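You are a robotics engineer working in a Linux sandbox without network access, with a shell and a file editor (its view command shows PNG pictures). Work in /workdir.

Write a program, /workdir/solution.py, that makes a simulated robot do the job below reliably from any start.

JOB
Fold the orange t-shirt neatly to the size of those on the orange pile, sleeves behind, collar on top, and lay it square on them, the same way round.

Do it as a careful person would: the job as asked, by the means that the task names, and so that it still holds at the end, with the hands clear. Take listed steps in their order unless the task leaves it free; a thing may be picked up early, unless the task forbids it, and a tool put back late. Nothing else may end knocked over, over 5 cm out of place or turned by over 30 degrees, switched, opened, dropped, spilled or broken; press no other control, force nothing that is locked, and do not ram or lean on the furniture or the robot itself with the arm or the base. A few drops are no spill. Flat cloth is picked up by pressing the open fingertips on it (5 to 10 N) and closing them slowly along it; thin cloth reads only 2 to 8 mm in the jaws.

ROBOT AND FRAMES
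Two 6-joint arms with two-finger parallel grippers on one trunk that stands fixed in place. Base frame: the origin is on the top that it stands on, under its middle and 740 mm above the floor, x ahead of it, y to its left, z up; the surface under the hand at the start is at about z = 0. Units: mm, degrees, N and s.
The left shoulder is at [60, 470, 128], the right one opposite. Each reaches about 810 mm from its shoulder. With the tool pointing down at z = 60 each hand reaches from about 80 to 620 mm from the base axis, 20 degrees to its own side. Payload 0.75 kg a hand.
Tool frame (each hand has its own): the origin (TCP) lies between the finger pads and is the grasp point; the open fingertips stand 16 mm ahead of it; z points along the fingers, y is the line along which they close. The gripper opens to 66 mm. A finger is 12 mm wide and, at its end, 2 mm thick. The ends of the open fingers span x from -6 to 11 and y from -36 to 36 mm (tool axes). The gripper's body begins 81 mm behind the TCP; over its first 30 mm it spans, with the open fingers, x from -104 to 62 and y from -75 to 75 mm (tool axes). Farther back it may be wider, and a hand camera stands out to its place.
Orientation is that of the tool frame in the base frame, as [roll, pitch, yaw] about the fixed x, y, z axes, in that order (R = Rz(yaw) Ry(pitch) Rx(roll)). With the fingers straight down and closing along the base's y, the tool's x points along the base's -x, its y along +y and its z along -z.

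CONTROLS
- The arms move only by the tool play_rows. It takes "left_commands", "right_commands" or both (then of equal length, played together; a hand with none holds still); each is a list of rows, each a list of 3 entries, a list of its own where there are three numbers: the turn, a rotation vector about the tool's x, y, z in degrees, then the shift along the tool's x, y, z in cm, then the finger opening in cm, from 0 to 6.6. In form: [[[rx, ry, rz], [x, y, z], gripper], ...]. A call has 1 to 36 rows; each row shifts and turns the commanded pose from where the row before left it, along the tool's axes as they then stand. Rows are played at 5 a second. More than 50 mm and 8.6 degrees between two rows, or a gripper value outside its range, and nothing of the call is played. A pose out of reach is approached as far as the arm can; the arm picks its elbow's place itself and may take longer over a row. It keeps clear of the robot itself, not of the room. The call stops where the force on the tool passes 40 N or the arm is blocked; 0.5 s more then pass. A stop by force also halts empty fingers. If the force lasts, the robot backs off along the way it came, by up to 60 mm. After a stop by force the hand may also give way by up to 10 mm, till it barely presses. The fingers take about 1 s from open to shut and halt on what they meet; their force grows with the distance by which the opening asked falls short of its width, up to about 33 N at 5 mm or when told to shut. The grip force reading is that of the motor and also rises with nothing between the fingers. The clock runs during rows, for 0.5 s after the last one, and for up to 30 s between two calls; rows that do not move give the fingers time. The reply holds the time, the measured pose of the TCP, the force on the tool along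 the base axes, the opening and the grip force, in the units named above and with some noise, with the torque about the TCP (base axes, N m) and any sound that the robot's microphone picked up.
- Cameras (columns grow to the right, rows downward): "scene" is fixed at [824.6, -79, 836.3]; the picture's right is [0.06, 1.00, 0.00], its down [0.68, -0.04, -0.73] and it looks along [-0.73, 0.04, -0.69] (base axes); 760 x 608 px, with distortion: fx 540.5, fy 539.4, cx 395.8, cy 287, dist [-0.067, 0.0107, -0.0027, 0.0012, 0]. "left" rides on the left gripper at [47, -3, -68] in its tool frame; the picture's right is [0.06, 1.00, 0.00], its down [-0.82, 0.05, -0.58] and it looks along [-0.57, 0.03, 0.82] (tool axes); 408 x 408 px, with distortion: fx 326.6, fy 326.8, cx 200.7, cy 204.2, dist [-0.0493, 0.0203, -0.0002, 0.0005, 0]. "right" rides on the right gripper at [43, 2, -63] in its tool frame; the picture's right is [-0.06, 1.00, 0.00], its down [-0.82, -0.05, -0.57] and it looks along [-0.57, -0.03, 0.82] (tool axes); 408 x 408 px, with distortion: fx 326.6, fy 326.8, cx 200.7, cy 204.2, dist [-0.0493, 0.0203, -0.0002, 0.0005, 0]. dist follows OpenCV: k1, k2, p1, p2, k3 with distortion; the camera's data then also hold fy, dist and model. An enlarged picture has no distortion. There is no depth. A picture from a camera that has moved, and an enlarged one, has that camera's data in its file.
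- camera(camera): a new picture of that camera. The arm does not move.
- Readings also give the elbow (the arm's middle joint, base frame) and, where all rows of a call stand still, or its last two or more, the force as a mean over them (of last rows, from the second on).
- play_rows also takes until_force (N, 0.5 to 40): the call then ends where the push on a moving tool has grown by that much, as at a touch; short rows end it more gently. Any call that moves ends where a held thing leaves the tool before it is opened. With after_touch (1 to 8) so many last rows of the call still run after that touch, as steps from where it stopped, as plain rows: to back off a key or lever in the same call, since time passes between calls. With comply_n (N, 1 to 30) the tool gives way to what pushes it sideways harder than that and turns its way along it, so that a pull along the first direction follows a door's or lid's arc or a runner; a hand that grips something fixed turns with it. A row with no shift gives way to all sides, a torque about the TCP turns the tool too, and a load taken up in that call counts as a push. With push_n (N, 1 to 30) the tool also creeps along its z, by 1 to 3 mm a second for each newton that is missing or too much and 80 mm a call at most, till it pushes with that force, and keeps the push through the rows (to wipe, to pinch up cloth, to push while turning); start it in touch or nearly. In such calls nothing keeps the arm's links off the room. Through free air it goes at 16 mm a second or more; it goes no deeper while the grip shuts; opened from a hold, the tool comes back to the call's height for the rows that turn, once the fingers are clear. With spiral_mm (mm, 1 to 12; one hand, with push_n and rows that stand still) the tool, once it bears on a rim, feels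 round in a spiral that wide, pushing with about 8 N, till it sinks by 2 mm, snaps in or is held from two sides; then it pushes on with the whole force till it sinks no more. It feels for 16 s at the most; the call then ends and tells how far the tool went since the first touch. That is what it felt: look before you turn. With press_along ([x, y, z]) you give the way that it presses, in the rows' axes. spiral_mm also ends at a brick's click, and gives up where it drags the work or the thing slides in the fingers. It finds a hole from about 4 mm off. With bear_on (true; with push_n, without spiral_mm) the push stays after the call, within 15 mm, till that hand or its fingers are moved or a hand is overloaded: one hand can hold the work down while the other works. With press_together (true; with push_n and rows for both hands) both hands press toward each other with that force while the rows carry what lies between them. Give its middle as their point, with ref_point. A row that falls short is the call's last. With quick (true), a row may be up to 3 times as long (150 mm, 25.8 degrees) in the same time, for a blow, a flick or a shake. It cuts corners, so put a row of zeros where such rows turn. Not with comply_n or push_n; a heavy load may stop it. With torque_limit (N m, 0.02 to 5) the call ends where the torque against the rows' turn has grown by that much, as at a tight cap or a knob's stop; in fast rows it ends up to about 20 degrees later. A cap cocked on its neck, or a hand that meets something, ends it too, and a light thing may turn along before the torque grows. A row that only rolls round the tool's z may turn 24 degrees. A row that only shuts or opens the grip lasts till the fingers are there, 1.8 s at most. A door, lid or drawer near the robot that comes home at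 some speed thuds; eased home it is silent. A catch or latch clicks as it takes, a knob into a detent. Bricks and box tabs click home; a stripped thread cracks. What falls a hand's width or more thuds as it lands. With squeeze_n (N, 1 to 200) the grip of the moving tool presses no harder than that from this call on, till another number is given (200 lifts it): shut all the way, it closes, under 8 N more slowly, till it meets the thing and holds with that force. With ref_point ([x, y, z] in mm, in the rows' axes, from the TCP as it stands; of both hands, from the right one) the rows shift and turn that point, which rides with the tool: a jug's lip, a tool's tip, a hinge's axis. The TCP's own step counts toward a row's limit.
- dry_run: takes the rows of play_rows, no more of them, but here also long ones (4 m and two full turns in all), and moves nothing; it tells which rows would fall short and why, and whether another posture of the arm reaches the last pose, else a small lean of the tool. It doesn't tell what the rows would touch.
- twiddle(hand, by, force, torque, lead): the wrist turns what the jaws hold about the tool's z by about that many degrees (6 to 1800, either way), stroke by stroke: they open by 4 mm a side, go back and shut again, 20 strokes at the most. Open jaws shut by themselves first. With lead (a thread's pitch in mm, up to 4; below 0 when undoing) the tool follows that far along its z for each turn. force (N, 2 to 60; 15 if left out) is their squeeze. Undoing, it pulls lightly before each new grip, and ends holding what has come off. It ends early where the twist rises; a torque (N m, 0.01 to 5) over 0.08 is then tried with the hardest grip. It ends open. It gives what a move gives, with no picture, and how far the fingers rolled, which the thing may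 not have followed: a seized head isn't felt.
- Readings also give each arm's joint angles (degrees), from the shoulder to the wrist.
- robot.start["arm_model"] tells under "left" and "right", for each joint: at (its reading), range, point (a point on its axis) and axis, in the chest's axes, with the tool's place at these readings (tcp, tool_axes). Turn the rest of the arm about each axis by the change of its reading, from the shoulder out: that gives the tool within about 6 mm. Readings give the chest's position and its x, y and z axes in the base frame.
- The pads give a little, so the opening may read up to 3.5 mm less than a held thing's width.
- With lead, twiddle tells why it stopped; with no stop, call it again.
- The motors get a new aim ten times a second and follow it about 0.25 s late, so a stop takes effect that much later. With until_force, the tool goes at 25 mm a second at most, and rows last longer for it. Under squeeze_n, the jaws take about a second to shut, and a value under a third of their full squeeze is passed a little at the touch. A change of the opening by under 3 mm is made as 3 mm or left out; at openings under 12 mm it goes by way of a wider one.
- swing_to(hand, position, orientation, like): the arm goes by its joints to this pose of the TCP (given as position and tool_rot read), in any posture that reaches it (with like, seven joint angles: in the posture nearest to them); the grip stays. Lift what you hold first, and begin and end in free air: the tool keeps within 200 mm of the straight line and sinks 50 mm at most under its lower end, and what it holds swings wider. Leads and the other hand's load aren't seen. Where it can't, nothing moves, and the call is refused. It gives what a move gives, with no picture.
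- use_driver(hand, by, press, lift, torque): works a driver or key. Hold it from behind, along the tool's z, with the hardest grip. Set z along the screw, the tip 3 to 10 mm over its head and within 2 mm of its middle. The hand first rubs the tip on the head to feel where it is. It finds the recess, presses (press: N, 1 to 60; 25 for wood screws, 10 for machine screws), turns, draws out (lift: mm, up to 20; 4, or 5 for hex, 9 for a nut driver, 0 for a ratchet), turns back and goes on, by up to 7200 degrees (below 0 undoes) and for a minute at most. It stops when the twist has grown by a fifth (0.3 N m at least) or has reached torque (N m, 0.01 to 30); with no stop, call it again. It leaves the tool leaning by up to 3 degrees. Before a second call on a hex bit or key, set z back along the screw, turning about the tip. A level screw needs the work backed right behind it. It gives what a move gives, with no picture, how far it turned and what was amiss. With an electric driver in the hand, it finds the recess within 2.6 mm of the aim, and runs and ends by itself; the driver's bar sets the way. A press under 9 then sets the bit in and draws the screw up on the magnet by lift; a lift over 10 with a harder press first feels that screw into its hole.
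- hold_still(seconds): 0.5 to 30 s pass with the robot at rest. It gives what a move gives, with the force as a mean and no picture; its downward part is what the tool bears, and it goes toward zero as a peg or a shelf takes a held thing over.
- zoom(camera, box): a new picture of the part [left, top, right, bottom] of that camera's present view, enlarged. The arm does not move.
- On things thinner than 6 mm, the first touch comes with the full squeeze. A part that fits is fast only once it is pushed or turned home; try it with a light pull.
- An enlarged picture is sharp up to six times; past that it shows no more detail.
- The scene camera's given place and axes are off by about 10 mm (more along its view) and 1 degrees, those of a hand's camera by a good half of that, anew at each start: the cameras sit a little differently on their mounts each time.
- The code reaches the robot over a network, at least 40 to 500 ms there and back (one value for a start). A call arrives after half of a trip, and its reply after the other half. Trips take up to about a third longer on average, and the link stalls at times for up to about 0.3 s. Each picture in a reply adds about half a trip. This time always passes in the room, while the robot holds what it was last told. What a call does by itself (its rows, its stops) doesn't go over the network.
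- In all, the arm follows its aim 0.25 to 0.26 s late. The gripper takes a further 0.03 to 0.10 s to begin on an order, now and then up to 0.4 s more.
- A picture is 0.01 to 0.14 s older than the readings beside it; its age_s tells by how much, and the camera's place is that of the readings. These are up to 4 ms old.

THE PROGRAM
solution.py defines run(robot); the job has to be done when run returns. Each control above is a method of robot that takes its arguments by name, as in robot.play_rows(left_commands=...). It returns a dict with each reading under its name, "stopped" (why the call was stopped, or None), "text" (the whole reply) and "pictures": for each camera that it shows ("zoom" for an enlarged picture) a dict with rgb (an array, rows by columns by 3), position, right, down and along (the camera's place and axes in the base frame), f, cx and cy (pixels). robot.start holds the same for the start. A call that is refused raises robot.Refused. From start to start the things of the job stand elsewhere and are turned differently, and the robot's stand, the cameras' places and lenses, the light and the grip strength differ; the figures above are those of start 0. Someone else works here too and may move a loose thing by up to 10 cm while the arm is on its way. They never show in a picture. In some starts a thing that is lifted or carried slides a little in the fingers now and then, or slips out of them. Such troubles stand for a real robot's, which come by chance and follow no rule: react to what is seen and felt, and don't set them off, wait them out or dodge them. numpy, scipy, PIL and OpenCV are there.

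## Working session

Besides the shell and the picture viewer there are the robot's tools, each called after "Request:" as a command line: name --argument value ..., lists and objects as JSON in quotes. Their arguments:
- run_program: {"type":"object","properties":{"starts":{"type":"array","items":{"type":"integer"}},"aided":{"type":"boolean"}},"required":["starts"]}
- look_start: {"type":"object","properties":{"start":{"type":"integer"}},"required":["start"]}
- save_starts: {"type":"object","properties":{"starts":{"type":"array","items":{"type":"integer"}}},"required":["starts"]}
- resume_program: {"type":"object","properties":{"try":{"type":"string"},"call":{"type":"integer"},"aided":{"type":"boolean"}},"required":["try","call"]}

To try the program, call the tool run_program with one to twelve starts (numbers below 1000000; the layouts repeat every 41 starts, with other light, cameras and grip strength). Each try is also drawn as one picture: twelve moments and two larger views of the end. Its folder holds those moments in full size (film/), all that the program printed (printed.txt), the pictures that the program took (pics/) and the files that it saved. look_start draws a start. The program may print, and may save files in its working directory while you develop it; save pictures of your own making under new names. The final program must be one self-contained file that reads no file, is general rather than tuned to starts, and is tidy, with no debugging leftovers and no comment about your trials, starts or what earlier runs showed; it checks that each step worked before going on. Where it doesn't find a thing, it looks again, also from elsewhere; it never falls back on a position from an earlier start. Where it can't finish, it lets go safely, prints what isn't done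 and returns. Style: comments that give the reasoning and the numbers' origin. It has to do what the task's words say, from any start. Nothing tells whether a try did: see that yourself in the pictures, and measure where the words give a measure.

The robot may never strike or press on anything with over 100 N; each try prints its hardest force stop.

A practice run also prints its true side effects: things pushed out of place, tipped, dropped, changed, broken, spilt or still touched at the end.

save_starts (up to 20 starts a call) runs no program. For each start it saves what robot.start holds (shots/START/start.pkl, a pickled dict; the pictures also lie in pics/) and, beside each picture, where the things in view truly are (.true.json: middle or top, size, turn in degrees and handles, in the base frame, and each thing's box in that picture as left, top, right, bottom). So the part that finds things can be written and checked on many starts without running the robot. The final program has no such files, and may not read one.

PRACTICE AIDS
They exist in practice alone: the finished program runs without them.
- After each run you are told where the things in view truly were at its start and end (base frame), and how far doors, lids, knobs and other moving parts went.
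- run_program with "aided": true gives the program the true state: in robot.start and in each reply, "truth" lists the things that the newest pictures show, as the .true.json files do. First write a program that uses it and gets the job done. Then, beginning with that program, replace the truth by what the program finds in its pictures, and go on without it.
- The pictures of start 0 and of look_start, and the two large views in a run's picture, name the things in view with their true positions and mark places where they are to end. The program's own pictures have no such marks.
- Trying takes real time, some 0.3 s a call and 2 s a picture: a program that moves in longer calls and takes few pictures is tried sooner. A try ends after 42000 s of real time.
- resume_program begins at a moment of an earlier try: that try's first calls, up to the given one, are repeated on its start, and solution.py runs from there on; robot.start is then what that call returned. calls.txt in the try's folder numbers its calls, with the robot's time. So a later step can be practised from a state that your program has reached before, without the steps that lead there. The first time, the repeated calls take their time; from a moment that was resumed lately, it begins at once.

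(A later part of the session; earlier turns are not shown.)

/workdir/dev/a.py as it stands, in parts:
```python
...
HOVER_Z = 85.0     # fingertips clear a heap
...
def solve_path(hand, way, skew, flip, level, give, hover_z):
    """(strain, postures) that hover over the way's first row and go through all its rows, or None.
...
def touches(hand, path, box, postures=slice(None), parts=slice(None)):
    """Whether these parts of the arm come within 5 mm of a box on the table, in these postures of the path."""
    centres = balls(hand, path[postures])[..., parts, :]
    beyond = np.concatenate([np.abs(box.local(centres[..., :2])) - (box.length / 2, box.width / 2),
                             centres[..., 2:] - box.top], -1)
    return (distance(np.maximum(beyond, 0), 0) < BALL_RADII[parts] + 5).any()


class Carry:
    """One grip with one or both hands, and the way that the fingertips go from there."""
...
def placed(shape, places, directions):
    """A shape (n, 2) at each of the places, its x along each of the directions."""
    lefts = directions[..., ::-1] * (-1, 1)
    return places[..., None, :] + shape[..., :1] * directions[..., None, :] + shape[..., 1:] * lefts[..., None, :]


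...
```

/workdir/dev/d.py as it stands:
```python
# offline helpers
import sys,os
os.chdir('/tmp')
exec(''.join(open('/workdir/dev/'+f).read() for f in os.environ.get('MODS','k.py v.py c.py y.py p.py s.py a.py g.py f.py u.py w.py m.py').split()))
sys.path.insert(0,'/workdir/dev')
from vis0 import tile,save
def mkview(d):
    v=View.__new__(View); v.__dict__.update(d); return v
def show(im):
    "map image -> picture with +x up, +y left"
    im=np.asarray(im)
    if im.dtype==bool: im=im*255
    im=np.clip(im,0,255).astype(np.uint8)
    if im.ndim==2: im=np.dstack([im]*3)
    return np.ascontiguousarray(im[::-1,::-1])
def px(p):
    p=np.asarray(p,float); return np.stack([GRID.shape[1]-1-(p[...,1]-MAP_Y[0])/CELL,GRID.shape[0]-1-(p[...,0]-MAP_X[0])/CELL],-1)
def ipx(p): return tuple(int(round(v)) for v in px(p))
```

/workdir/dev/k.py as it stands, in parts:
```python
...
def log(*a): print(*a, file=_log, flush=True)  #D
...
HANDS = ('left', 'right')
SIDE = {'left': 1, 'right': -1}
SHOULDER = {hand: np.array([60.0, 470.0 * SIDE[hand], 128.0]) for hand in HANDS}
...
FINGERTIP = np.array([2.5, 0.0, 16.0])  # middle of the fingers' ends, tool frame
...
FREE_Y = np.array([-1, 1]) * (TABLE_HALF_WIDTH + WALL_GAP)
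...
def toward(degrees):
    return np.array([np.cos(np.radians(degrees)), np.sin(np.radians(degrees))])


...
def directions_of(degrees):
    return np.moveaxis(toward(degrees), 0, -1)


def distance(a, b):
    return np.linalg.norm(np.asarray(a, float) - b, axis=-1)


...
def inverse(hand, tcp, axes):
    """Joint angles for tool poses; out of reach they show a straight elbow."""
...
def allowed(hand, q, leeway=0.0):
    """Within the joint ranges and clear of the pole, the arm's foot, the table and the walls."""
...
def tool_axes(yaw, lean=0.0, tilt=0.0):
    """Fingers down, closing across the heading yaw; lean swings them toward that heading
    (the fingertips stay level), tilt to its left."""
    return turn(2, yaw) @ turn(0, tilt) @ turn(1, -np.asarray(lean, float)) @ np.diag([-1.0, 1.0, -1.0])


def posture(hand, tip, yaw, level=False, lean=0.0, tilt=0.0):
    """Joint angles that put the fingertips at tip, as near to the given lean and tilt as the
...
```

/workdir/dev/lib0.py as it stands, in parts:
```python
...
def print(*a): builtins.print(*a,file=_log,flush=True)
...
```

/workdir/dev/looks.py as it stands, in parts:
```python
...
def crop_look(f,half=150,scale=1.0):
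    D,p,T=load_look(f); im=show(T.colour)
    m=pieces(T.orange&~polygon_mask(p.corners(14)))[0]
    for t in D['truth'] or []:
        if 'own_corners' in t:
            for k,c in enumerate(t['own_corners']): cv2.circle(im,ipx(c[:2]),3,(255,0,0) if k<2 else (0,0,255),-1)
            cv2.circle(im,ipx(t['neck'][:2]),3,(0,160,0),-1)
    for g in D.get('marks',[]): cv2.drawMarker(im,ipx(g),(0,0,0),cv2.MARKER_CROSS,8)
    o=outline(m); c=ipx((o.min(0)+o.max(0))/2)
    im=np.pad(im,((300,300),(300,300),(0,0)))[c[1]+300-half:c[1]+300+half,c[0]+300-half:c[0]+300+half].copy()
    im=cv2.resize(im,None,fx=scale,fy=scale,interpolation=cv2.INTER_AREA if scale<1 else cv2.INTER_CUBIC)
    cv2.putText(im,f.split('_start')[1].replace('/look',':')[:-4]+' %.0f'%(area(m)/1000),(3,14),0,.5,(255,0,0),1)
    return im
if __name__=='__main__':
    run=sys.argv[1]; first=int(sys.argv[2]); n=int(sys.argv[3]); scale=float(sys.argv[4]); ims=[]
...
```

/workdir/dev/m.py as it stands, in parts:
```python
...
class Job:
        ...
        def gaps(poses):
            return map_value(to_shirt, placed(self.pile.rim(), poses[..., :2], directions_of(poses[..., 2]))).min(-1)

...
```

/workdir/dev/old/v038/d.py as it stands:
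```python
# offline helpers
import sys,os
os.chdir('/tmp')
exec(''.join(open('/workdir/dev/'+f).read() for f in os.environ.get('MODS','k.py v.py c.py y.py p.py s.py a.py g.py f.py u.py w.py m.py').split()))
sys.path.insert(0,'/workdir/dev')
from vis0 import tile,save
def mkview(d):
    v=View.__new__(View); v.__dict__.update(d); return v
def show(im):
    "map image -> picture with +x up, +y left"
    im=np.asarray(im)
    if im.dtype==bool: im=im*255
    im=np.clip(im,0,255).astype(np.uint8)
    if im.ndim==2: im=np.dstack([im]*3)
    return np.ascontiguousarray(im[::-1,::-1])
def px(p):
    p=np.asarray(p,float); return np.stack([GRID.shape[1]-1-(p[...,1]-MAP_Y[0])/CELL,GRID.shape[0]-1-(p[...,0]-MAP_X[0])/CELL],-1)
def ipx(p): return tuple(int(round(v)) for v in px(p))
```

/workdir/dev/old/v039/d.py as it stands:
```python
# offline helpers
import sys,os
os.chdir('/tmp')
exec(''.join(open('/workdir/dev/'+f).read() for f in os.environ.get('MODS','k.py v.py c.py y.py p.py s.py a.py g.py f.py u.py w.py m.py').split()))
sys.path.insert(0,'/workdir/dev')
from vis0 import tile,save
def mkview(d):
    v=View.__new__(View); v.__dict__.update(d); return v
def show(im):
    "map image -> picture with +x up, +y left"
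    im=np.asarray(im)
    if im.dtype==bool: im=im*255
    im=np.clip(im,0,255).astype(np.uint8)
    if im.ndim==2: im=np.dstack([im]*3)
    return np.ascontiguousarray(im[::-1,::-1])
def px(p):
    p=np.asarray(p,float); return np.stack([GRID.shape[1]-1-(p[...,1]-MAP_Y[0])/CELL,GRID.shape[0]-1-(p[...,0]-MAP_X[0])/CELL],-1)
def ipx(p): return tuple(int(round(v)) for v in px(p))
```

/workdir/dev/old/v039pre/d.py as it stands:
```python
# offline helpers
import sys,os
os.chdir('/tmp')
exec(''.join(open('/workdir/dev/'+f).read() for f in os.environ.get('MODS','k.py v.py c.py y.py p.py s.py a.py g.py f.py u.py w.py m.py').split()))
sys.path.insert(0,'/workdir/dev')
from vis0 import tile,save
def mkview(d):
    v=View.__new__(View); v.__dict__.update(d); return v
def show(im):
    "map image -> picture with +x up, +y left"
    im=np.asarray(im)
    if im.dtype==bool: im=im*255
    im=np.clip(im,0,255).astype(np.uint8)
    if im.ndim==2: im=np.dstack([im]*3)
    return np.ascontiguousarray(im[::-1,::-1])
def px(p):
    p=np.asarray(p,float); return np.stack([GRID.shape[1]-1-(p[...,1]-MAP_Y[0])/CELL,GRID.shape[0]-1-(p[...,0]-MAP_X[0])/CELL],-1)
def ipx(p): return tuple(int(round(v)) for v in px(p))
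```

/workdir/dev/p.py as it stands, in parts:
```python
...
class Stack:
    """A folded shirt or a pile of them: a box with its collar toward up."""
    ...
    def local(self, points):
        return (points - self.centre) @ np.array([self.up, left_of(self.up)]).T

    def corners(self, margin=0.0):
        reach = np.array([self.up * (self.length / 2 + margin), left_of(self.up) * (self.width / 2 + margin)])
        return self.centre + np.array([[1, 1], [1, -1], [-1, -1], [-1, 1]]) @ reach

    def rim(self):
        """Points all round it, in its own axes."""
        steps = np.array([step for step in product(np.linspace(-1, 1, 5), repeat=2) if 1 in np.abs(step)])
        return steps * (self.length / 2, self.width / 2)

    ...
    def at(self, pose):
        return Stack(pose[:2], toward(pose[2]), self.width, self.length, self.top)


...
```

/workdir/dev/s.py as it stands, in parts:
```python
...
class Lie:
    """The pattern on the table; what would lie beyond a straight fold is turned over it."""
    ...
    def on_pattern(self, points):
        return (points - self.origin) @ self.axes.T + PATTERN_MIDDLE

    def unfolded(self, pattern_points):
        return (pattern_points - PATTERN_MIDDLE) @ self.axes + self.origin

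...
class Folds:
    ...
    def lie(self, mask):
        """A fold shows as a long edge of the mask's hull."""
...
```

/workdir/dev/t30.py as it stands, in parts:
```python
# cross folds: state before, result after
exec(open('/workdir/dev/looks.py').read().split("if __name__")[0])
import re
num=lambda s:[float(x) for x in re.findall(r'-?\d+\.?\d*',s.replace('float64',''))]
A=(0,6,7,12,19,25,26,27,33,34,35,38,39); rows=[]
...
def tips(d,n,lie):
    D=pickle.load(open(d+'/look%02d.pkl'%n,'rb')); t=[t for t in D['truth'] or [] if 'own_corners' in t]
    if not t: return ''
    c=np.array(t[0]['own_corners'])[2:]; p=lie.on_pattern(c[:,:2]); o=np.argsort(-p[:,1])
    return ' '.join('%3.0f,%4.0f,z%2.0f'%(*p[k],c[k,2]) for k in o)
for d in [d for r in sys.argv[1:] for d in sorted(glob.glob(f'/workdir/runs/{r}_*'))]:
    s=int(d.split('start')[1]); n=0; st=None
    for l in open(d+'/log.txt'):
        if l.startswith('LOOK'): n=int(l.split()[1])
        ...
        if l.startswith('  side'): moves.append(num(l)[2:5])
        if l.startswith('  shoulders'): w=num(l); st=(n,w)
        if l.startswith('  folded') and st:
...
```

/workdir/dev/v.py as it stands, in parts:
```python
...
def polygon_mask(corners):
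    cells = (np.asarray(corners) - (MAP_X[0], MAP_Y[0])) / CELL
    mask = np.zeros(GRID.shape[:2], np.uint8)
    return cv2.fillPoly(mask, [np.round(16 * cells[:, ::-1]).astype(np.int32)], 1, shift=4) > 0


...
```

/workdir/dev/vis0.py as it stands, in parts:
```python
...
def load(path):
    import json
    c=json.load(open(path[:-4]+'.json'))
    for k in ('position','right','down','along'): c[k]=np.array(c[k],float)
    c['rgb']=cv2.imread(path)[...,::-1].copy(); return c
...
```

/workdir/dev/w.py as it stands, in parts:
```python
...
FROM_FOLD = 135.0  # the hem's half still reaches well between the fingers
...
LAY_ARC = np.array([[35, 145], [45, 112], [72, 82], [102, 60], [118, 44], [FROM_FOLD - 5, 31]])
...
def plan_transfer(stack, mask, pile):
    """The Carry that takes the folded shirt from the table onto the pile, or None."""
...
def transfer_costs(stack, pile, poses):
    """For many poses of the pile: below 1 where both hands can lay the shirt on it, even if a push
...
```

```bash
cd /workdir/dev; cat > t31.py <<'E'
# cross folds: grip widths against how far each sleeve tip moved outward
exec(open('/workdir/dev/looks.py').read().split("if __name__")[0])
import re
num=lambda s:[float(x) for x in re.findall(r'-?\d+\.?\d*',s.replace('float64',''))]
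def mk(h,a):
    l=Lie(0,0,a); return Lie(*(np.array(h)-l.unfolded(np.zeros(2))),a)
def tips(d,n,lie):
    D=pickle.load(open(d+'/look%02d.pkl'%n,'rb')); t=[t for t in D['truth'] or [] if 'own_corners' in t]
    if not t: return None
    c=np.array(t[0]['own_corners'])[2:]; return np.c_[lie.on_pattern(c[:,:2]),c[:,2]]
rows=[]
for d in [d for r in sys.argv[1:] for d in sorted(glob.glob(f'/workdir/runs/{r}_*'))]:
    s=int(d.split('start')[1]); n=0; st=None
    for l in open(d+'/log.txt'):
        if l.startswith('LOOK'): n=int(l.split()[1])
        if l.startswith('  shoulders'): w=num(l); st=(n,w); P=None
        if l.startswith('pinched') and st and P is None:
            v=num(l); P={h:(v[7*i+2],v[7*i+6]) for i,h in enumerate(re.findall('left|right',l))}
        if l.startswith('  folded') and st:
            f=num(l); k,w=st; st=None; lie=mk(w[2:4],w[4]); e=np.array(w[5:19]).reshape(2,7)
            a,b=tips(d,k,lie),tips(d,n,lie)
            if a is None or b is None or not P: continue
            for i in np.argsort(-a[:,1]):
                side=1 if a[i,1]>=a[:,1].max() else -1; h='left' if side>0 else 'right'
                rows.append((P[h][1],'%s:%d/%d %s z%4.1f w%4.1f | tip %3.0f %4.0f -> %4.0f out %4.0f | edge %3.0f | %3.0f fl %.2f'%(d[-11:-8].strip('/'),s,n,h[0],*P[h],a[i,0],side*a[i,1],side*b[i,1],side*(b[i,1]-a[i,1]),e[int(side<0),5],f[0],f[4])))
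for r in sorted(rows): print(r[1])
E
OMP_NUM_THREADS=1 python t31.py 034 038 039
```

```text
038:34/16 r z 7.3 w 1.1 | tip 339   75 ->   81 out    6 | edge 100 | 184 fl 0.85
039:55/47 r z 6.0 w 1.6 | tip 341   57 ->   82 out   26 | edge  94 | 192 fl 0.33
038:39/21 r z 6.6 w 1.8 | tip 348   62 ->  104 out   42 | edge 103 | 193 fl 0.99
038:31/25 l z 9.0 w 1.9 | tip 349  -14 ->  107 out  120 | edge  90 | 183 fl 0.72
039:46/13 r z 7.8 w 1.9 | tip 349   58 ->   48 out  -10 | edge  97 | 190 fl 0.43
038:26/30 l z 8.0 w 2.0 | tip 369   71 ->   67 out   -4 | edge  98 | 188 fl 0.63
038:33/35 r z 6.6 w 2.0 | tip 354   54 ->   99 out   46 | edge  95 | 192 fl 0.51
038:36/13 r z 5.4 w 2.0 | tip 322   51 ->  113 out   62 | edge  94 | 203 fl 1.00
038:36/20 r z 5.6 w 2.0 | tip 321   62 ->   59 out   -3 | edge  94 | 185 fl 0.66
039:45/16 r z 6.2 w 2.0 | tip 319   60 ->   73 out   13 | edge  96 | 177 fl 0.34
039:49/16 r z 7.0 w 2.0 | tip 292   36 ->   95 out   58 | edge 100 | 194 fl 0.51
039:41/16 r z 8.8 w 2.2 | tip 329   64 ->  139 out   75 | edge 101 | 225 fl 1.95
039:47/25 r z12.3 w 2.2 | tip 331   42 ->   78 out   36 | edge 101 | 209 fl 1.09
03:4/13 r z 7.4 w 2.2 | tip 334   32 ->   38 out    6 | edge  88 | 171 fl 0.68
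034:18/9 r z 7.4 w 2.3 | tip 330   30 ->   45 out   15 | edge  86 | 166 fl 0.50
034:25/15 r z 7.3 w 2.4 | tip 341    7 ->   65 out   58 | edge 102 | 199 fl 0.82
038:29/9 r z 9.2 w 2.4 | tip 299   46 ->   52 out    6 | edge  96 | 189 fl 0.37
039:41/25 l z 6.7 w 2.4 | tip 327   41 ->   96 out   55 | edge  99 | 211 fl 1.26
039:71/34 l z 6.7 w 2.4 | tip 341  -26 ->   32 out   58 | edge  99 | 211 fl 1.24
038:23/14 r z 2.8 w 2.5 | tip 308   63 ->   74 out   11 | edge  94 | 190 fl 0.76
034:25/15 l z11.1 w 2.6 | tip 345   -3 ->   15 out   18 | edge 105 | 199 fl 0.82
039:41/25 r z10.4 w 2.6 | tip 345   11 ->   11 out    0 | edge 100 | 211 fl 1.26
039:42/26 l z10.4 w 2.9 | tip 309   50 ->   67 out   17 | edge  94 | 186 fl 0.21
039:47/16 l z10.5 w 2.9 | tip 360   27 ->   38 out   12 | edge 105 | 209 fl 1.36
039:47/16 r z11.6 w 2.9 | tip 341   71 ->  128 out   57 | edge 110 | 209 fl 1.36
034:13/15 r z 6.8 w 3.0 | tip 316   37 ->   58 out   21 | edge  88 | 182 fl 0.33
038:26/30 r z 7.0 w 3.0 | tip 356   37 ->   55 out   18 | edge  95 | 188 fl 0.63
038:34/16 l z 6.7 w 3.0 | tip 351   18 ->   -0 out  -18 | edge  96 | 184 fl 0.85
039:71/18 l z 7.7 w 3.0 | tip 348   32 ->   23 out   -9 | edge  99 | 216 fl 1.50
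039:71/18 r z 4.8 w 3.0 | tip 325   18 ->   94 out   76 | edge  92 | 216 fl 1.50
038:23/14 l z 5.8 w 3.1 | tip 337   69 ->   62 out   -7 | edge  95 | 190 fl 0.76
039:41/38 r z 9.5 w 3.1 | tip 319   43 ->  134 out   91 | edge 101 | 227 fl 2.06
039:44/9 l z 6.4 w 3.1 | tip 333   45 ->   45 out   -0 | edge  95 | 194 fl 0.40
039:45/16 l z 5.8 w 3.1 | tip 316   64 ->   69 out    4 | edge  94 | 177 fl 0.34
039:46/13 l z 8.5 w 3.1 | tip 333   52 ->   52 out   -0 | edge  94 | 190 fl 0.43
034:16/12 l z 7.5 w 3.2 | tip 325   41 ->   36 out   -5 | edge  93 | 178 fl 0.56
038:38/24 r z10.1 w 3.2 | tip 366   52 ->   57 out    5 | edge  93 | 182 fl 0.48
039:43/19 r z 7.6 w 3.2 | tip 332   37 ->   71 out   34 | edge  98 | 189 fl 0.59
039:48/21 r z10.7 w 3.2 | tip 304   47 ->   29 out  -18 | edge  95 | 197 fl 0.41
038:28/9 r z10.7 w 3.3 | tip 326   49 ->   37 out  -12 | edge  92 | 184 fl 0.17
034:16/12 r z 6.9 w 3.4 | tip 350   47 ->   54 out    6 | edge  94 | 178 fl 0.56
039:41/16 l z 8.2 w 3.4 | tip 368   56 ->   11 out  -46 | edge 101 | 225 fl 1.95
039:42/26 r z 9.7 w 3.4 | tip 311   71 ->   50 out  -21 | edge  96 | 186 fl 0.21
038:28/9 l z11.9 w 3.5 | tip 329   37 ->   -1 out  -38 | edge  91 | 184 fl 0.17
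038:36/13 l z 7.3 w 3.5 | tip 359   72 ->   57 out  -15 | edge  93 | 203 fl 1.00
03:3/10 l z 6.0 w 3.5 | tip 326   22 ->   42 out   20 | edge  90 | 178 fl 0.46
03:3/10 r z 6.0 w 3.5 | tip 347   51 ->   67 out   16 | edge  93 | 178 fl 0.46
034:10/10 l z 7.2 w 3.6 | tip 318   51 ->   59 out    8 | edge  90 | 172 fl 0.56
039:47/33 l z10.5 w 3.6 | tip 352   59 ->   38 out  -21 | edge  95 | 212 fl 1.26
039:47/33 r z11.7 w 3.6 | tip 354   46 ->  126 out   80 | edge  98 | 212 fl 1.26
039:49/16 l z 9.3 w 3.6 | tip 353    3 ->   26 out   23 | edge  99 | 194 fl 0.51
034:15/11 l z 6.1 w 3.8 | tip 314   42 ->   24 out  -17 | edge  87 | 178 fl 0.44
038:39/21 l z 8.9 w 3.8 | tip 359   14 ->   10 out   -4 | edge 101 | 193 fl 0.99
039:43/19 l z 8.2 w 3.8 | tip 361   43 ->   37 out   -6 | edge  95 | 189 fl 0.59
038:33/16 r z 6.9 w 3.9 | tip 358   50 ->  123 out   74 | edge  96 | 214 fl 1.58
034:10/10 r z 6.1 w 4.0 | tip 368   28 ->   53 out   25 | edge  93 | 172 fl 0.56
038:26/20 l z 8.2 w 4.0 | tip 331   58 ->   28 out  -30 | edge  98 | 218 fl 1.53
039:47/43 l z10.7 w 4.0 | tip 363    5 ->   55 out   51 | edge  93 | 208 fl 1.07
039:48/21 l z 8.8 w 4.0 | tip 341   60 ->   60 out   -1 | edge  95 | 197 fl 0.41
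03:4/13 l z 8.5 w 4.0 | tip 361   42 ->   26 out  -16 | edge  89 | 171 fl 0.68
038:31/25 r z10.7 w 4.1 | tip 302   70 ->   46 out  -24 | edge  93 | 183 fl 0.72
038:36/20 l z 6.0 w 4.3 | tip 335   81 ->   43 out  -38 | edge  93 | 185 fl 0.66
038:38/24 l z 5.6 w 4.4 | tip 361   74 ->   59 out  -15 | edge  96 | 182 fl 0.48
034:15/11 r z 6.2 w 4.5 | tip 341   46 ->   74 out   28 | edge  87 | 178 fl 0.44
038:29/9 l z 8.2 w 4.5 | tip 347   41 ->   23 out  -19 | edge  94 | 189 fl 0.37
039:71/34 r z 4.9 w 4.5 | tip 357   50 ->  123 out   73 | edge  97 | 211 fl 1.24
038:26/20 r z 5.9 w 4.6 | tip 363   48 ->   88 out   39 | edge 105 | 218 fl 1.53
034:18/9 l z 6.4 w 4.7 | tip 341   34 ->   53 out   20 | edge  85 | 166 fl 0.50
039:41/38 l z 9.1 w 5.3 | tip 329   97 ->  116 out   19 | edge 104 | 227 fl 2.06
034:13/15 l z 5.5 w 5.4 | tip 350   38 ->    8 out  -30 | edge  86 | 182 fl 0.33
038:33/35 l z 5.4 w 5.6 | tip 377    8 ->   21 out   13 | edge  95 | 192 fl 0.51
039:44/9 r z 5.7 w 5.6 | tip 338   47 ->   53 out    6 | edge  98 | 194 fl 0.40
039:47/43 r z12.4 w 5.8 | tip 337   46 ->   90 out   44 | edge  99 | 208 fl 1.07
039:47/25 l z10.6 w 6.1 | tip 347   80 ->   43 out  -36 | edge  98 | 209 fl 1.09
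038:33/16 l z 5.5 w 6.7 | tip 371   58 ->   47 out  -10 | edge  90 | 214 fl 1.58
039:55/47 l z 6.0 w 6.9 | tip 369   39 ->   12 out  -27 | edge  95 | 192 fl 0.33
```

```bash
cd /workdir/dev; cat t29.py t28.py; OMP_NUM_THREADS=1 python t29.py 038 039 2>&1 | tail -80
```

```text
# side folds: skew used and outcome at the hem
exec(open('/workdir/dev/looks.py').read().split("if __name__")[0])
import re
from multiprocessing import Pool
num=lambda s:[float(x) for x in re.findall(r'-?\d+\.?\d*',s)]
def one(d):
    L=open(d+'/log.txt').read().split('\n'); out=[]; seen=set()
    for i,l in enumerate(L):
        if l.startswith('  flat?'): seen=set()
        if not l.startswith('  grips'): continue
        w=num(L[i-1]); side=int(w[0]); g=num(l)+(num(L[i+1]) if not L[i+1].startswith('CARRY') else [])
        g=np.array(g).reshape(-1,3); first=not seen
        if side in seen: continue
        seen.add(side)
        if not L[i+1].startswith('CARRY') and not L[i+2].startswith('CARRY'): continue
        j=next(k for k in range(i,len(L)) if L[k].startswith('LOOK')); n=int(L[j].split()[1])
        cl=next(L[k] for k in range(i,len(L)) if L[k].startswith('CARRY'))
        if len(g)<2 or not('left' in cl and 'right' in cl): continue
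        nx=next((L[k] for k in range(j,len(L)) if L[k].startswith('  side')),None)
        if nx is None: continue
        D=pickle.load(open(d+'/look%02d.pkl'%n,'rb')); FREE_Y[:]=D.get('free',[-620,620])
        p=Stack(**{k:D['pile'][k] for k in ('centre','up','width','length','top')})
        lie=Lie(0,0,w[4]); lie=Lie(*(np.array(w[2:4])-lie.unfolded(np.zeros(2))),w[4])
        c=plan_side_fold(lie,side,[tuple(x) for x in g],p)
        if not c: continue
        h=min(HANDS,key=lambda h:c.ways[h][0,0]); a=forward(h,c.paths[h][1])[3]
        skew=side*wrap(2*(heading(left_of(a[:2,1]))-w[4]))/2
        o=np.array(num(nx.split('over')[1])); w2=num(nx)
        lie2=Lie(0,0,w2[4]); lie2=Lie(*(np.array(w2[2:4])-lie2.unfolded(np.zeros(2))),w2[4])
        t=[t for t in D['truth'] or [] if 'own_corners' in t]
        cy=np.nan
        if t: cy=(side*lie2.on_pattern(np.array(t[0]['own_corners'])[:2,:2])[:,1]).max() if first else np.sort(side*lie2.on_pattern(np.array(t[0]['own_corners'])[:2,:2])[:,1])[-1]
        pin=next(L[k] for k in range(i,len(L)) if L[k].startswith('pinched') or L[k].startswith('LOOK'))
        out.append((side,round(skew),d[-11:].replace('_start',':'),n,int(first),h[0],c.ways[h][0,:2].round().tolist(),round(o[:3].mean()),round(o[3:8].mean()),round(o[-8:].mean()),round(float(cy)),round(g[0,2]),D['edge']))
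    return out
R=sum(Pool(2).map(one,[d for r in sys.argv[1:] for d in sorted(glob.glob(f'/workdir/runs/{r}_*'))],1),[])
pickle.dump(R,open('/tmp/sides.pkl','wb'))
import collections
G=collections.defaultdict(list)
for r in R: G[r[0],r[1],r[5]].append(r)
for k in sorted(G):
    v=np.array([[r[7],r[8],r[9],r[10],r[10]-r[11]] for r in G[k]],float); print(k,len(v),'over hem/mid/sleeve, corner y, corner-goal: mean',v.mean(0),'sd',v.std(0))
    print('    ',' '.join('%s/%d(%d,%d)'%(r[2][-6:].replace('t',''),r[3],r[7],r[10]) for r in G[k]))
exec(open('/workdir/dev/d.py').read())
pile=Stack(np.array([330.,-420]),toward(180.),184,226,42.)
def desc(h,q):
    a=forward(h,q)[3]; return 'ridge %4.0f lean %2.0f toward %4.0f'%(wrap(2*heading(left_of(a[:2,1])))/2,np.degrees(np.arccos(-a[2,2])),heading(a[:2,2]))
for hem in (122,100,85):
  for y0 in (10,0,-10,-20,-30):
    lie=Lie(hem+PATTERN_MIDDLE[0],y0,0)
    c=plan_side_fold(lie,1,[(26,157,44),(318,195,20)],pile)
    print(hem,y0,c and ('%.2f'%c.strain,c.ways['right'][0,:2].round(),desc('right',c.paths['right'][1]),desc('right',c.paths['right'][-1]),'| sleeve',desc('left',c.paths['left'][1])))
    way=side_way(lie,1,26,157,44,-45.)
    out=[]
    for sk in (0,15,25,35,45,60,-15,-25,-35,-45,-60):
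        r=[x for x in (solve_path('right',way,sk,f,False,180.,HOVER_Z) for f in (1,-1)) if x]
        if r: b=min(r,key=lambda x:x[0]); out.append('%d:%.0f'%(sk,np.degrees(np.arccos(-forward('right',b[1][1])[3][2,2]))))
    print('     ',out)
(-1, -45, 'l') 2 over hem/mid/sleeve, corner y, corner-goal: mean [-13.5 -15.   14.   57.   25.5] sd [ 3.5  2.   2.  14.   5.5]
     039:49/14(-10,43) 039:71/32(-17,71)
(-1, -25, 'l') 2 over hem/mid/sleeve, corner y, corner-goal: mean [20.5 22.  19.5 88.  37.5] sd [20.5 28.  24.5 28.  19.5]
     039:63/17(0,60) 039:71/14(41,116)
(-1, 25, 'l') 1 over hem/mid/sleeve, corner y, corner-goal: mean [ 2.  4. 13. 59. 12.] sd [0. 0. 0. 0. 0.]
     039:48/19(2,59)
(-1, 45, 'l') 31 over hem/mid/sleeve, corner y, corner-goal: mean [-3.4 -0.3  2.4 46.4  7.6] sd [12.4 10.1  7.  14.  10.2]
     038:23/13(-3,21) 038:26/19(-16,39) 038:26/29(-23,34) 038:28/8(11,61) 038:29/7(-5,27) 038:31/23(-2,61) 038:32/39(9,68) 038:33/14(-1,36) 038:33/23(-12,39) 038:33/33(8,35) 038:34/15(-16,35) 038:36/12(-5,58) 038:36/18(-10,37) 038:38/21(-32,59) 038:39/19(-12,41) 039:41/15(1,52) 039:41/23(-1,65) 039:41/37(4,36) 039:42/13(23,67) 039:42/24(11,51) 039:43/18(11,29) 039:44/7(-14,33) 039:45/15(8,66) 039:46/11(3,55) 039:47/14(6,42) 039:47/23(2,46) 039:47/31(-22,52) 039:47/42(-9,23) 039:55/16(-16,42) 039:55/44(13,65) 039:63/29(-15,62)
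(1, -45, 'r') 2 over hem/mid/sleeve, corner y, corner-goal: mean [ 1.5  5.   6.  50.   8.5] sd [4.5 1.  6.  3.  2.5]
     039:55/28(-3,47) 039:55/43(6,53)
(1, -25, 'r') 2 over hem/mid/sleeve, corner y, corner-goal: mean [ 28.   28.   57.5 104.5  61.5] sd [39.  38.  67.5 50.5 51.5]
     039:71/13(-11,54) 039:71/30(67,155)
(1, 25, 'r') 3 over hem/mid/sleeve, corner y, corner-goal: mean [-11.7  -9.    8.7  29.7 -10.7] sd [11.5 11.9  6.6 22.4 13.8]
     038:36/11(-25,38) 038:38/22(3,52) 039:48/20(-13,-1)
(1, 45, 'r') 27 over hem/mid/sleeve, corner y, corner-goal: mean [-19.8 -13.8   5.9  53.6  13.3] sd [ 9.9  8.9  7.  15.3 13. ]
     038:23/12(13,70) 038:26/18(-23,64) 038:26/28(-10,50) 038:28/7(-18,64) 038:29/8(-18,12) 038:31/24(-35,32) 038:32/38(-16,36) 038:33/15(-24,56) 038:33/24(-25,45) 038:33/32(-7,43) 038:34/14(-34,42) 038:36/19(-21,71) 038:39/20(-32,48) 039:41/14(-17,76) 039:41/24(-25,45) 039:41/36(-29,43) 039:42/12(-26,44) 039:42/25(-8,62) 039:43/17(-27,54) 039:44/8(-10,77) 039:45/14(-30,46) 039:46/12(-14,38) 039:47/15(-23,58) 039:47/24(-14,76) 039:47/32(-17,60) 039:47/41(-22,64) 039:63/30(-22,70)
```

```bash
cd /workdir/dev; grep -v "  play\|felt" ../runs/039_start43/log.txt | sed -n '/folded/,$p' | cut -c1-200 | grep -v "^LOOK\|^PUSH\|^pile" | head -70; cat t16.py; cat p.py | sed -n 1,60p
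```

```text
  folded 189 x 218 sticks 3 square 0.92 flaw 0.59 [ 194.7  -13.  -164.8] print [-34.4  11.8]
  seen [324.5 400.3 168.4] 176 x 219 expected [324.8 400.4 168.8]
  push to [299.6 278.9 168.4] total 3.8 lean 16.0
  seen [297.  267.9 173.8] 176 x 218 expected [299.6 278.9 168.4]
  push to [294.  240.1 173.8] total 3.4 lean 16.0
  seen [290.5 230.1 179.2] 176 x 218 expected [294.  240.1 173.8]
  push to [306.4 229.3 175.2] total 3.7 lean 16.0
  seen [318.8 228.3 178.9] 177 x 216 expected [306.4 229.3 175.2]
  push to [302.8 228.6 178.9] total 3.7 lean 16.0
  seen [ 298.6  229.3 -177.1] 178 x 217 expected [302.8 228.6 178.9]
  push to [ 282.6  228.5 -177.1] total 3.9 lean 16.0
  seen [ 277.7  229.8 -173.3] 178 x 217 expected [ 282.6  228.5 -177.1]
  push to [ 293.7  231.1 -177.3] total 3.9 lean 16.0
  seen [ 305.   231.8 -173.3] 177 x 217 expected [ 293.7  231.1 -177.3]
  push to [ 289.   230.5 -177.3] total 3.9 lean 16.0
  seen [ 279.9  227.6 -175.8] 177 x 216 expected [ 289.   230.5 -177.3]
  push to [ 295.9  228.2 -179.8] total 3.9 lean 16.0
  seen [ 308.9  228.  -175.9] 176 x 217 expected [ 295.9  228.2 -179.8]
  push to [ 293.   227.5 -179.9] total 3.9 lean 16.0
  seen [ 284.9  223.6 -179.3] 177 x 223 expected [ 293.   227.5 -179.9]
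  push to [ 300.9  223.2 -183.3] total 3.8 lean 16.0
  seen [ 313.9  222.8 -179.2] 177 x 221 expected [300.9 223.2 176.7]
  push to [ 297.9  222.5 -179.2] total 3.8 lean 16.0
  seen [ 294.7  223.2 -175.6] 177 x 222 expected [ 297.9  222.5 -179.2]
  push to [ 310.7  223.9 -179.6] total 4.1 lean 16.0
  seen [ 321.9  224.6 -175. ] 176 x 216 expected [ 310.7  223.9 -179.6]
  push to [ 294.   223.2 -179. ] total 3.9 lean 16.0
  seen [ 288.9  220.9 -174.1] 177 x 222 expected [ 294.   223.2 -179. ]
  push to [ 340.8  220.8 -186.1] total 4.2 lean 16.0
  seen [ 352.6  227.1 -178.7] 178 x 219 expected [340.8 220.8 173.9]
GIVE UP the pile cannot be brought within reach of both hands
  push to [ 373.1  360.8 -198.7] total 4.4 lean 16.0
  seen [377.9 370.8 160.4] 177 x 220 expected [373.1 360.8 161.3]
  push to [341.2 386.8 152.4] total 3.3 lean 16.0
  seen [337.6 385.4 156.6] 177 x 218 expected [341.2 386.8 152.4]
  push to [313.7 339.3 148.6] total 2.0 lean 16.0
  seen [308.8 329.  151.7] 175 x 221 expected [313.7 339.3 148.6]
  HOME 0.88 [305.9 346.4 151.4] [308.8 329.  151.7]
# offline pile logistics on all layouts, with push errors
import os,json
os.environ['MODS']='k.py v.py c.py y.py p.py s.py a.py g.py f.py u.py w.py m.py'
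exec(open('/workdir/dev/d.py').read())
exec(open('/workdir/dev/layouts.py').read())
from multiprocessing import Pool
FX=.39 if len(sys.argv)>7 or len(sys.argv)==1 else .75
def one(s):
    global push
    push_reach.cache_clear(); FREE_Y[:]=[-620,620]; rng=np.random.default_rng(s)
    class F: start=pickle.load(open(f'/workdir/shots/{s}/start.pkl','rb'))
    job=Job.__new__(Job); job.arms=Arms(F); job.home=None; job.far_edge=EDGES[s]
    x,y,a=PILES[s]; job.set_pile(Stack(np.array([x,y],float),toward(a+90.),184,226,42.)); job.home=job.pile
    T=json.load(open(f'/workdir/shots/{s}/pics/000_scene.true.json'))['things']
    heap=[t for t in T if 'neck' in t][0]; job.mask=grown(hull_of(np.array(heap['corners'])[:,:2]),12); heapmask=job.mask
    im=np.full(GRID.shape[:2]+(3,),255,np.uint8); im[TO_ROBOT<0]=0; im[job.room.to_edge<0]=200; im[job.mask]=(255,200,150); im=show(im)
    trail=[]; col=[(0,160,0)]
    def fake_push(arms,c):
        (h,w),=c.ways.items(); cv2.polylines(im,[np.int32(px(w[:,:2]))],False,col[0],3); trail.append(h[0])
    push=fake_push
    def measure(e):
        d=distance(e.centre,job.pile.centre)
        job.set_pile(e.at(e.pose+rng.normal(size=3)*np.array([1,1,.3])*(3+d*.05)*(d>0)))
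        cv2.polylines(im,[np.int32(px(job.pile.corners()))],True,col[0],1)
    job.measure_pile=measure; t=time.time()
    cv2.polylines(im,[np.int32(px(job.pile.corners()))],True,(0,0,0),3)
    job.make_room(); trail.append('|')
    job.mask=hull_of(np.array([[200,-330],[200,200],[350,200],[350,-330]])*[1,np.sign(y)]); job.make_room(); trail.append('|')
    st=folded_at(fold_place(job.room),job.pile); st.top=36; st.length=233; job.mask=polygon_mask(st.corners())
    cv2.polylines(im,[np.int32(px(st.corners()))],True,(255,120,0),2); col[0]=(0,0,255)
    planned=lambda pile: pile.gaps(pile.pose,st)>12 and plan_transfer(st,job.mask,pile)
    ok=job.slide_pile(planned, partial(job.haul_to, st), 14); trail.append('|' if ok else 'X')
    stop=np.r_[job.pile.pose,job.pile.gaps(job.pile.pose,st)].round()
    job.mask=None; job.pile=job.pile.at(job.pile.pose); job.pile.top=78; col[0]=(255,0,0)
    try: job.return_pile()
    except GiveUp: trail.append('X')
    txt='%d %s'%(s,''.join(trail)); import resource; print(txt,stop,resource.getrusage(0).ru_maxrss//1024,'MB','%.0fs'%(time.time()-t),flush=True)
    im=cv2.resize(im[40:460,20:700],None,fx=FX,fy=FX,interpolation=cv2.INTER_AREA); cv2.putText(im,txt,(3,12),0,.45,(200,0,200),1)
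    return im
save('/tmp/a.png',tile(Pool(2).map(one,[int(a) for a in sys.argv[1:]] or list(PILES),1),6 if FX<.5 else 3))


# ---------------------------------------------------------------------------
# The pile
# ---------------------------------------------------------------------------

SMALLEST_GARMENT = 12000.0  # mm^2 of table that even a tight heap covers


def pieces(mask, neck=0):
    """The mask's garments, largest first, holes filled and parted where thinner than twice neck."""
    mask = ndimage.binary_fill_holes(mask)
    cores, count = ndimage.label(grown(mask, -neck) if neck else mask)
    nearest = ndimage.distance_transform_edt(cores == 0, return_distances=False, return_indices=True)
    owner = cores[tuple(nearest)] * mask
    found = []
    for number in np.nonzero(np.bincount(owner.ravel())[1:] * CELL**2 > SMALLEST_GARMENT)[0] + 1:
        found.append(largest(owner == number))
    return sorted(found, key=area, reverse=True)


def middle_of(mask):
    return GRID[mask].mean(0).astype(float)


def largest(mask):
    parts, _ = ndimage.label(mask)
    return parts == 1 + np.argmax(np.bincount(parts.ravel(), minlength=2)[1:])


def closed(mask):
    """The mask without the notch that the print cuts into it where it runs over a fold."""
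    return ndimage.binary_fill_holes(grown(grown(mask, 40), -40))


def print_marks(table, mask):
    """The light and the dark part of the print on a garment."""
    inner = grown(mask, -6) & table.known & ~table.orange
    red, blue = table.colour[..., 0], table.colour[..., 2]
    cloth_red = np.median(red[mask & table.orange])
    return [largest(grown(grown(inner & part, -2), 2)) for part in (blue > 0.7 * cloth_red, red < 0.7 * cloth_red)]


def print_place(table, mask):
    """The print's middle and its direction, from the light part to the dark one, or None."""
    light, dark = print_marks(table, mask)
    if area(light) < 400 or area(dark) < 100:
        return None
    return (middle_of(light) + middle_of(dark)) / 2, unit(middle_of(dark) - middle_of(light))


class Stack:
    """A folded shirt or a pile of them: a box with its collar toward up."""

    def __init__(self, centre, up, width, length, top):
        self.centre, self.up, self.width, self.length, self.top = centre, up, width, length, top

    @classmethod
    def around(cls, mask, up, top):
        """The box round a mask, squared to its long sides, which run roughly along up."""
```

```bash
cd /workdir/dev; cat > t32.py <<'E'
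import os
os.environ['MODS']='k.py v.py c.py y.py p.py s.py a.py g.py f.py u.py w.py m.py'
exec(open('/workdir/dev/d.py').read())
FREE_Y[:]=[-620,650]
st=Stack(np.array([194.7,-13]),toward(-164.8),189,218,36.); mask=polygon_mask(st.corners())
P=Stack(np.array([0,0.]),toward(0),177,222,42.)
poses=np.array([[297,267.9,173.8],[290.5,230.1,179.2],[318.8,228.3,178.9],[298.6,229.3,-177.1],[277.7,229.8,-173.3],[305,231.8,-173.3],[321.9,224.6,-175],[352.6,227.1,-178.7],[330,200,-170],[400,150,-170],[430,60,-170]])
for p in poses:
    pile=P.at(p); c=plan_transfer(st,mask,pile)
    ups=directions_of(p[None,2]); behind = FROM_FOLD - st.length / 2 - st.local(placed(pile.rim(), p[None, :2], ups))[..., 0].max(-1)
    wrists = placed(np.array([[LAY_ARC[0, 0] - pile.length / 2, -230.0 * SIDE[hand]] for hand in HANDS]), p[None, :2], ups)
    print(p,'cost %.2f'%transfer_costs(st,pile,p[None])[0],'gap %.0f'%pile.gaps(p,st),'behind',behind,distance(wrists, [SHOULDER[hand][:2] for hand in HANDS]),bool(c))
    if not c:
        old=Carry.__init__
        def init(self,ways,*a,**k):
            for h,w in ways.items():
                r=[solve_path(h,w,0,f,False,20.,HOVER_Z) for f in (1,-1)]
                print('     ',h,[x and ('%.2f'%x[0],touches(h,x[1],pile,slice(5))) for x in r],end='')
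                for f in (1,-1):
                    n=next((n for n in range(1,len(w)+1) if solve_path(h,w[:n],0,f,False,20.,HOVER_Z) is None),None); print(' fails at',n,'of',len(w),end='')
                print()
            old(self,ways,*a,**k)
        Carry.__init__=init; plan_transfer(st,mask,pile); Carry.__init__=old
E
OMP_NUM_THREADS=1 python t32.py; sed -n 60,143p p.py
```

```text
[297.  267.9 173.8] cost 0.89 gap 74 behind [62.7] [[337.9 577.8]] False
      right [None, ('0.04', np.False_)] fails at 6 of 15 fails at None of 15
      left [None, None] fails at 4 of 15 fails at 5 of 15
[290.5 230.1 179.2] cost 0.60 gap 35 behind [51.1] [[309.9 558.6]] False
      right [None, ('0.04', np.False_)] fails at 6 of 14 fails at None of 14
      left [None, None] fails at 4 of 14 fails at 5 of 14
[318.8 228.3 178.9] cost 0.80 gap 34 behind [77.6] [[339.5 571.9]] False
      right [None, ('0.04', np.False_)] fails at 6 of 14 fails at None of 14
      left [None, None] fails at 4 of 14 fails at 5 of 14
[ 298.6  229.3 -177.1] cost 0.84 gap 33 behind [62.5] [[303.  574.9]] False
      right [None, ('0.04', np.False_)] fails at 6 of 14 fails at None of 14
      left [None, None] fails at 4 of 14 fails at 5 of 14
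[ 277.7  229.8 -173.3] cost 0.88 gap 33 behind [46.9] [[266.4 577.1]] False
      right [None, ('0.04', np.False_)] fails at 6 of 14 fails at None of 14
      left [None, None] fails at 4 of 14 fails at 5 of 14
[ 305.   231.8 -173.3] cost inf gap 32 behind [73.8] [[293.6 594.3]] False
      right [None, ('0.04', np.False_)] fails at 6 of 14 fails at None of 14
      left [None, None] fails at 4 of 14 fails at 5 of 14
[ 321.9  224.6 -175. ] cost inf gap 25 behind [86.1] [[317.7 592.3]] False
      right [None, ('0.04', np.False_)] fails at 6 of 14 fails at None of 14
      left [None, None] fails at 4 of 14 fails at 5 of 14
[ 352.6  227.1 -178.7] cost inf gap 30 behind [112.3] [[363.5 599.6]] False
      right [None, ('0.04', np.False_)] fails at 6 of 15 fails at None of 15
      left [None, None] fails at 4 of 15 fails at 5 of 15
[ 330.  200. -170.] cost inf gap -6 behind [93.8] [[306.4 597.2]] False
      right [None, ('0.04', np.False_)] fails at 6 of 14 fails at None of 14
      left [None, None] fails at 4 of 14 fails at 5 of 14
[ 400.  150. -170.] cost inf gap 13 behind [148.3] [[383.4 610.1]] False
      right [None, ('0.04', np.False_)] fails at 7 of 15 fails at None of 15
      left [None, None] fails at 4 of 15 fails at 5 of 15
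[ 430.   60. -170.] cost 0.91 gap 19 behind [153.6] [[439.3 579.1]] False
      right [None, ('0.04', np.False_)] fails at 8 of 14 fails at None of 14
      left [None, None] fails at 4 of 14 fails at 5 of 14
        """The box round a mask, squared to its long sides, which run roughly along up."""
        points = outline(mask)
        for _ in range(2):
            along, across = ((points - middle_of(mask)) @ np.array([up, left_of(up)]).T).T
            middle = np.abs(along) < 0.33 * np.ptp(along)
            slopes = [np.polyfit(along[middle & side], across[middle & side], 1)[0] for side in (across > 0, across < 0)]
            up = unit(up + np.mean(slopes) * left_of(up))
        axes = np.array([up, left_of(up)])
        local = points @ axes.T
        low, high = np.percentile(local, [1, 99], axis=0)
        sides = local[np.abs(local[:, 0] - (low + high)[0] / 2) < 0.38 * (high - low)[0], 1]
        low[1], high[1] = (np.median(sides[beyond]) for beyond in (sides < sides.mean(), sides > sides.mean()))
        return cls((low + high) / 2 @ axes, up, (high - low)[1], (high - low)[0], top)

    def point(self, local):
        return self.centre + local @ np.array([self.up, left_of(self.up)])

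    def local(self, points):
        return (points - self.centre) @ np.array([self.up, left_of(self.up)]).T

    def corners(self, margin=0.0):
        reach = np.array([self.up * (self.length / 2 + margin), left_of(self.up) * (self.width / 2 + margin)])
        return self.centre + np.array([[1, 1], [1, -1], [-1, -1], [-1, 1]]) @ reach

    def rim(self):
        """Points all round it, in its own axes."""
        steps = np.array([step for step in product(np.linspace(-1, 1, 5), repeat=2) if 1 in np.abs(step)])
        return steps * (self.length / 2, self.width / 2)

    def gaps(self, poses, box):
        """How far it would be from another box, at each of many poses: the widest gap along a side's normal."""
        cos, sin = np.abs(toward(poses[..., 2] - box.pose[2]))
        offsets = poses[..., :2] - box.centre
        gaps = []
        for angle, one, another in ((poses[..., 2], self, box), (box.pose[2], box, self)):
            along, across = (np.abs((offsets * directions_of(angle + quarter)).sum(-1)) for quarter in (0, 90))
            gaps += [along - (one.length + cos * another.length + sin * another.width) / 2,
                     across - (one.width + sin * another.length + cos * another.width) / 2]
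        return np.max(gaps, 0)

    def box(self, margin):
        return np.vstack([lifted(self.corners(margin), z) for z in (0.0, self.top)])

    @property
    def pose(self):
        return np.r_[self.centre, heading(self.up)]

    def at(self, pose):
        return Stack(pose[:2], toward(pose[2]), self.width, self.length, self.top)


def hull_of(points):
    return polygon_mask(cv2.convexHull(np.float32(points))[:, 0])


def box_round(mask, top=75.0):
    """The smallest box round a garment, as high as a heap; None if there is no mask."""
    if mask is None:
        return None
    centre, (length, width), angle = cv2.minAreaRect(outline(mask).astype(np.float32))
    return Stack(np.array(centre), toward(angle), width, length, top)


def squareness(mask):
    return area(mask) / np.prod(cv2.minAreaRect(outline(mask).astype(np.float32))[1])


def printed_stack(table, mask):
    """The folded shirt that mask shows, or None. The print's dark part lies nearer to the collar."""
    found = print_place(table, mask)
    return Stack.around(mask, found[1], table.z) if found and squareness(mask) > 0.8 else None


def sticking_out(stack, mask):
    return (np.abs(stack.local(outline(mask))) - (stack.length / 2, stack.width / 2)).max()


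def find_pile(table):
    """The pile and the other garments on a map."""
    garments = sorted(pieces(table.orange, neck=35), key=squareness, reverse=True)
    for number, mask in enumerate(garments):
        if pile := printed_stack(table, mask):
            return pile, garments[:number] + garments[number + 1:]
    return None, garments
```

```bash
cd /workdir/dev; cat > t33.py <<'E'
import os
os.environ['MODS']='k.py v.py c.py y.py p.py s.py a.py g.py f.py u.py w.py m.py'
exec(open('/workdir/dev/d.py').read())
FREE_Y[:]=[-620,650]
st=Stack(np.array([194.7,-13]),toward(-164.8),189,218,36.); mask=polygon_mask(st.corners())
P=Stack(np.array([0,0.]),toward(0),177,222,42.)
old=Carry.__init__
def init(self,ways,*a,**k):
    for h,w in ways.items():
      if h=='left':
        for f in (1,-1):
          for *pt,yaw,lean,tilt in w[:6]:
            ax=tool_axes(yaw+90*(1-f),f*lean,f*tilt); q=inverse(h,np.array(pt)-ax@FINGERTIP,ax)
            q2=posture(h,np.array(pt),yaw+90*(1-f),False,f*lean,f*tilt)
            print(f,np.round(pt),q.round(),allowed(h,q),q2 is not None and q2.round())
    old(self,ways,*a,**k)
Carry.__init__=init; plan_transfer(st,mask,P.at(np.array([290.5,230.1,179.2]))); Carry.__init__=old
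for pp in ([290,240,180],[290,-240,180],[430,0,180]):
  print(pp)
  for x in (180,200,220):
    print('  x',x,' | '.join(''.join('#' if plan_transfer(s:=Stack(np.array([x,y*1.]),toward(180.+a),189,222,36.),polygon_mask(s.corners()),P.at(np.array(pp)+[0,y,0.])) else '.' for a in range(-24,25,4)) for y in (-40,-20,0,20,40)))
E
OMP_NUM_THREADS=1 python t33.py; grep -h "  folded" ../runs/03[489]_*/log.txt | grep -o "\[.*\] print" | tr -d '[]print' | awk '{a=$3; if(a<0)a+=360; printf "%d,%d,%d  ", $1,$2,a-180}'
```

```text
1 [143.  79.  25.] [-80.   7. 148. 171.  29.  95.] False [-85.   7. 147. 154.  31. 107.]
1 [159.  21.  25.] [-79.  14. 135. 172.  24.  95.] False [-83.  14. 135. 153.  26. 110.]
1 [159.  21.  70.] [-79.   5. 134. 167.  15. 101.] False [-83.   6. 133. 139.  18. 125.]
1 [175.  37. 140.] [-75.  -7. 131.   2.   1. -92.] False [-67.  -5. 130. -85.  16.  -0.]
1 [185.  39. 187.] [-73. -12. 126.  -9.  11. -80.] False [-69. -11. 125. -42.  15. -45.]
1 [230. 101. 187.] [-55. -18. 132. -56.  24. -22.] True [-55. -18. 132. -56.  24. -22.]
-1 [143.  79.  25.] [-81.   7. 148. 169.  29. -84.] False [-86.   7. 147. 152.  31. -72.]
-1 [159.  21.  25.] [-80.  14. 135. 170.  24. -84.] False [-84.  14. 135. 151.  26. -69.]
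-1 [159.  21.  70.] [-80.   5. 134. 163.  15. -77.] False [-84.   6. 133. 137.  18. -54.]
-1 [175.  37. 140.] [-76.  -7. 131.  53.   1.  36.] False [-84.  -5. 130.  85.  17.  -0.]
-1 [185.  39. 187.] [-74. -12. 126.  -4.  11.  95.] False [-70. -11. 126. -40.  14. 132.]
-1 [230. 101. 187.] [-56. -18. 132. -55.  23. 157.] True [-56. -18. 132. -55.  23. 157.]
[290, 240, 180]
  x 180 ........#.... | ........#.... | ........##... | ........##... | ........##...
  x 200 ............. | ............. | ............. | ............. | .............
  x 220 ............. | ............. | ............. | ............. | .............
[290, -240, 180]
  x 180 ...##........ | ...##........ | ...##........ | ....#........ | ....#........
  x 200 ............. | ............. | ............. | ............. | .............
  x 220 ............. | ............. | ............. | ............. | .............
[430, 0, 180]
  x 180 ...######.... | ...######.... | ...#######... | ....######... | ....######...
  x 200 ...#######... | ...#######... | ...#######... | ...#######... | ...#######...
  x 220 ..########... | ..########... | ..#########.. | ...########.. | ...########..
182,-6,0  203,-13,4  201,-6,11  189,-4,5  200,-11,4  197,-18,0  199,0,0  191,-2,8  203,10,0  193,-8,1  189,7,0  190,-10,4  191,-7,12  192,-21,4  196,-20,5  199,5,8  194,17,13  198,-15,9  199,2,9  197,1,3  200,-6,3  195,-8,-2  188,-11,9  195,-20,8  199,-12,3  194,-13,15  197,12,1  203,-7,5  201,-8,2  197,-32,4  190,-11,6  198,-18,0  197,-6,6  195,-26,1  201,19,6  198,-4,2  205,-25,4  189,-5,-5  
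```

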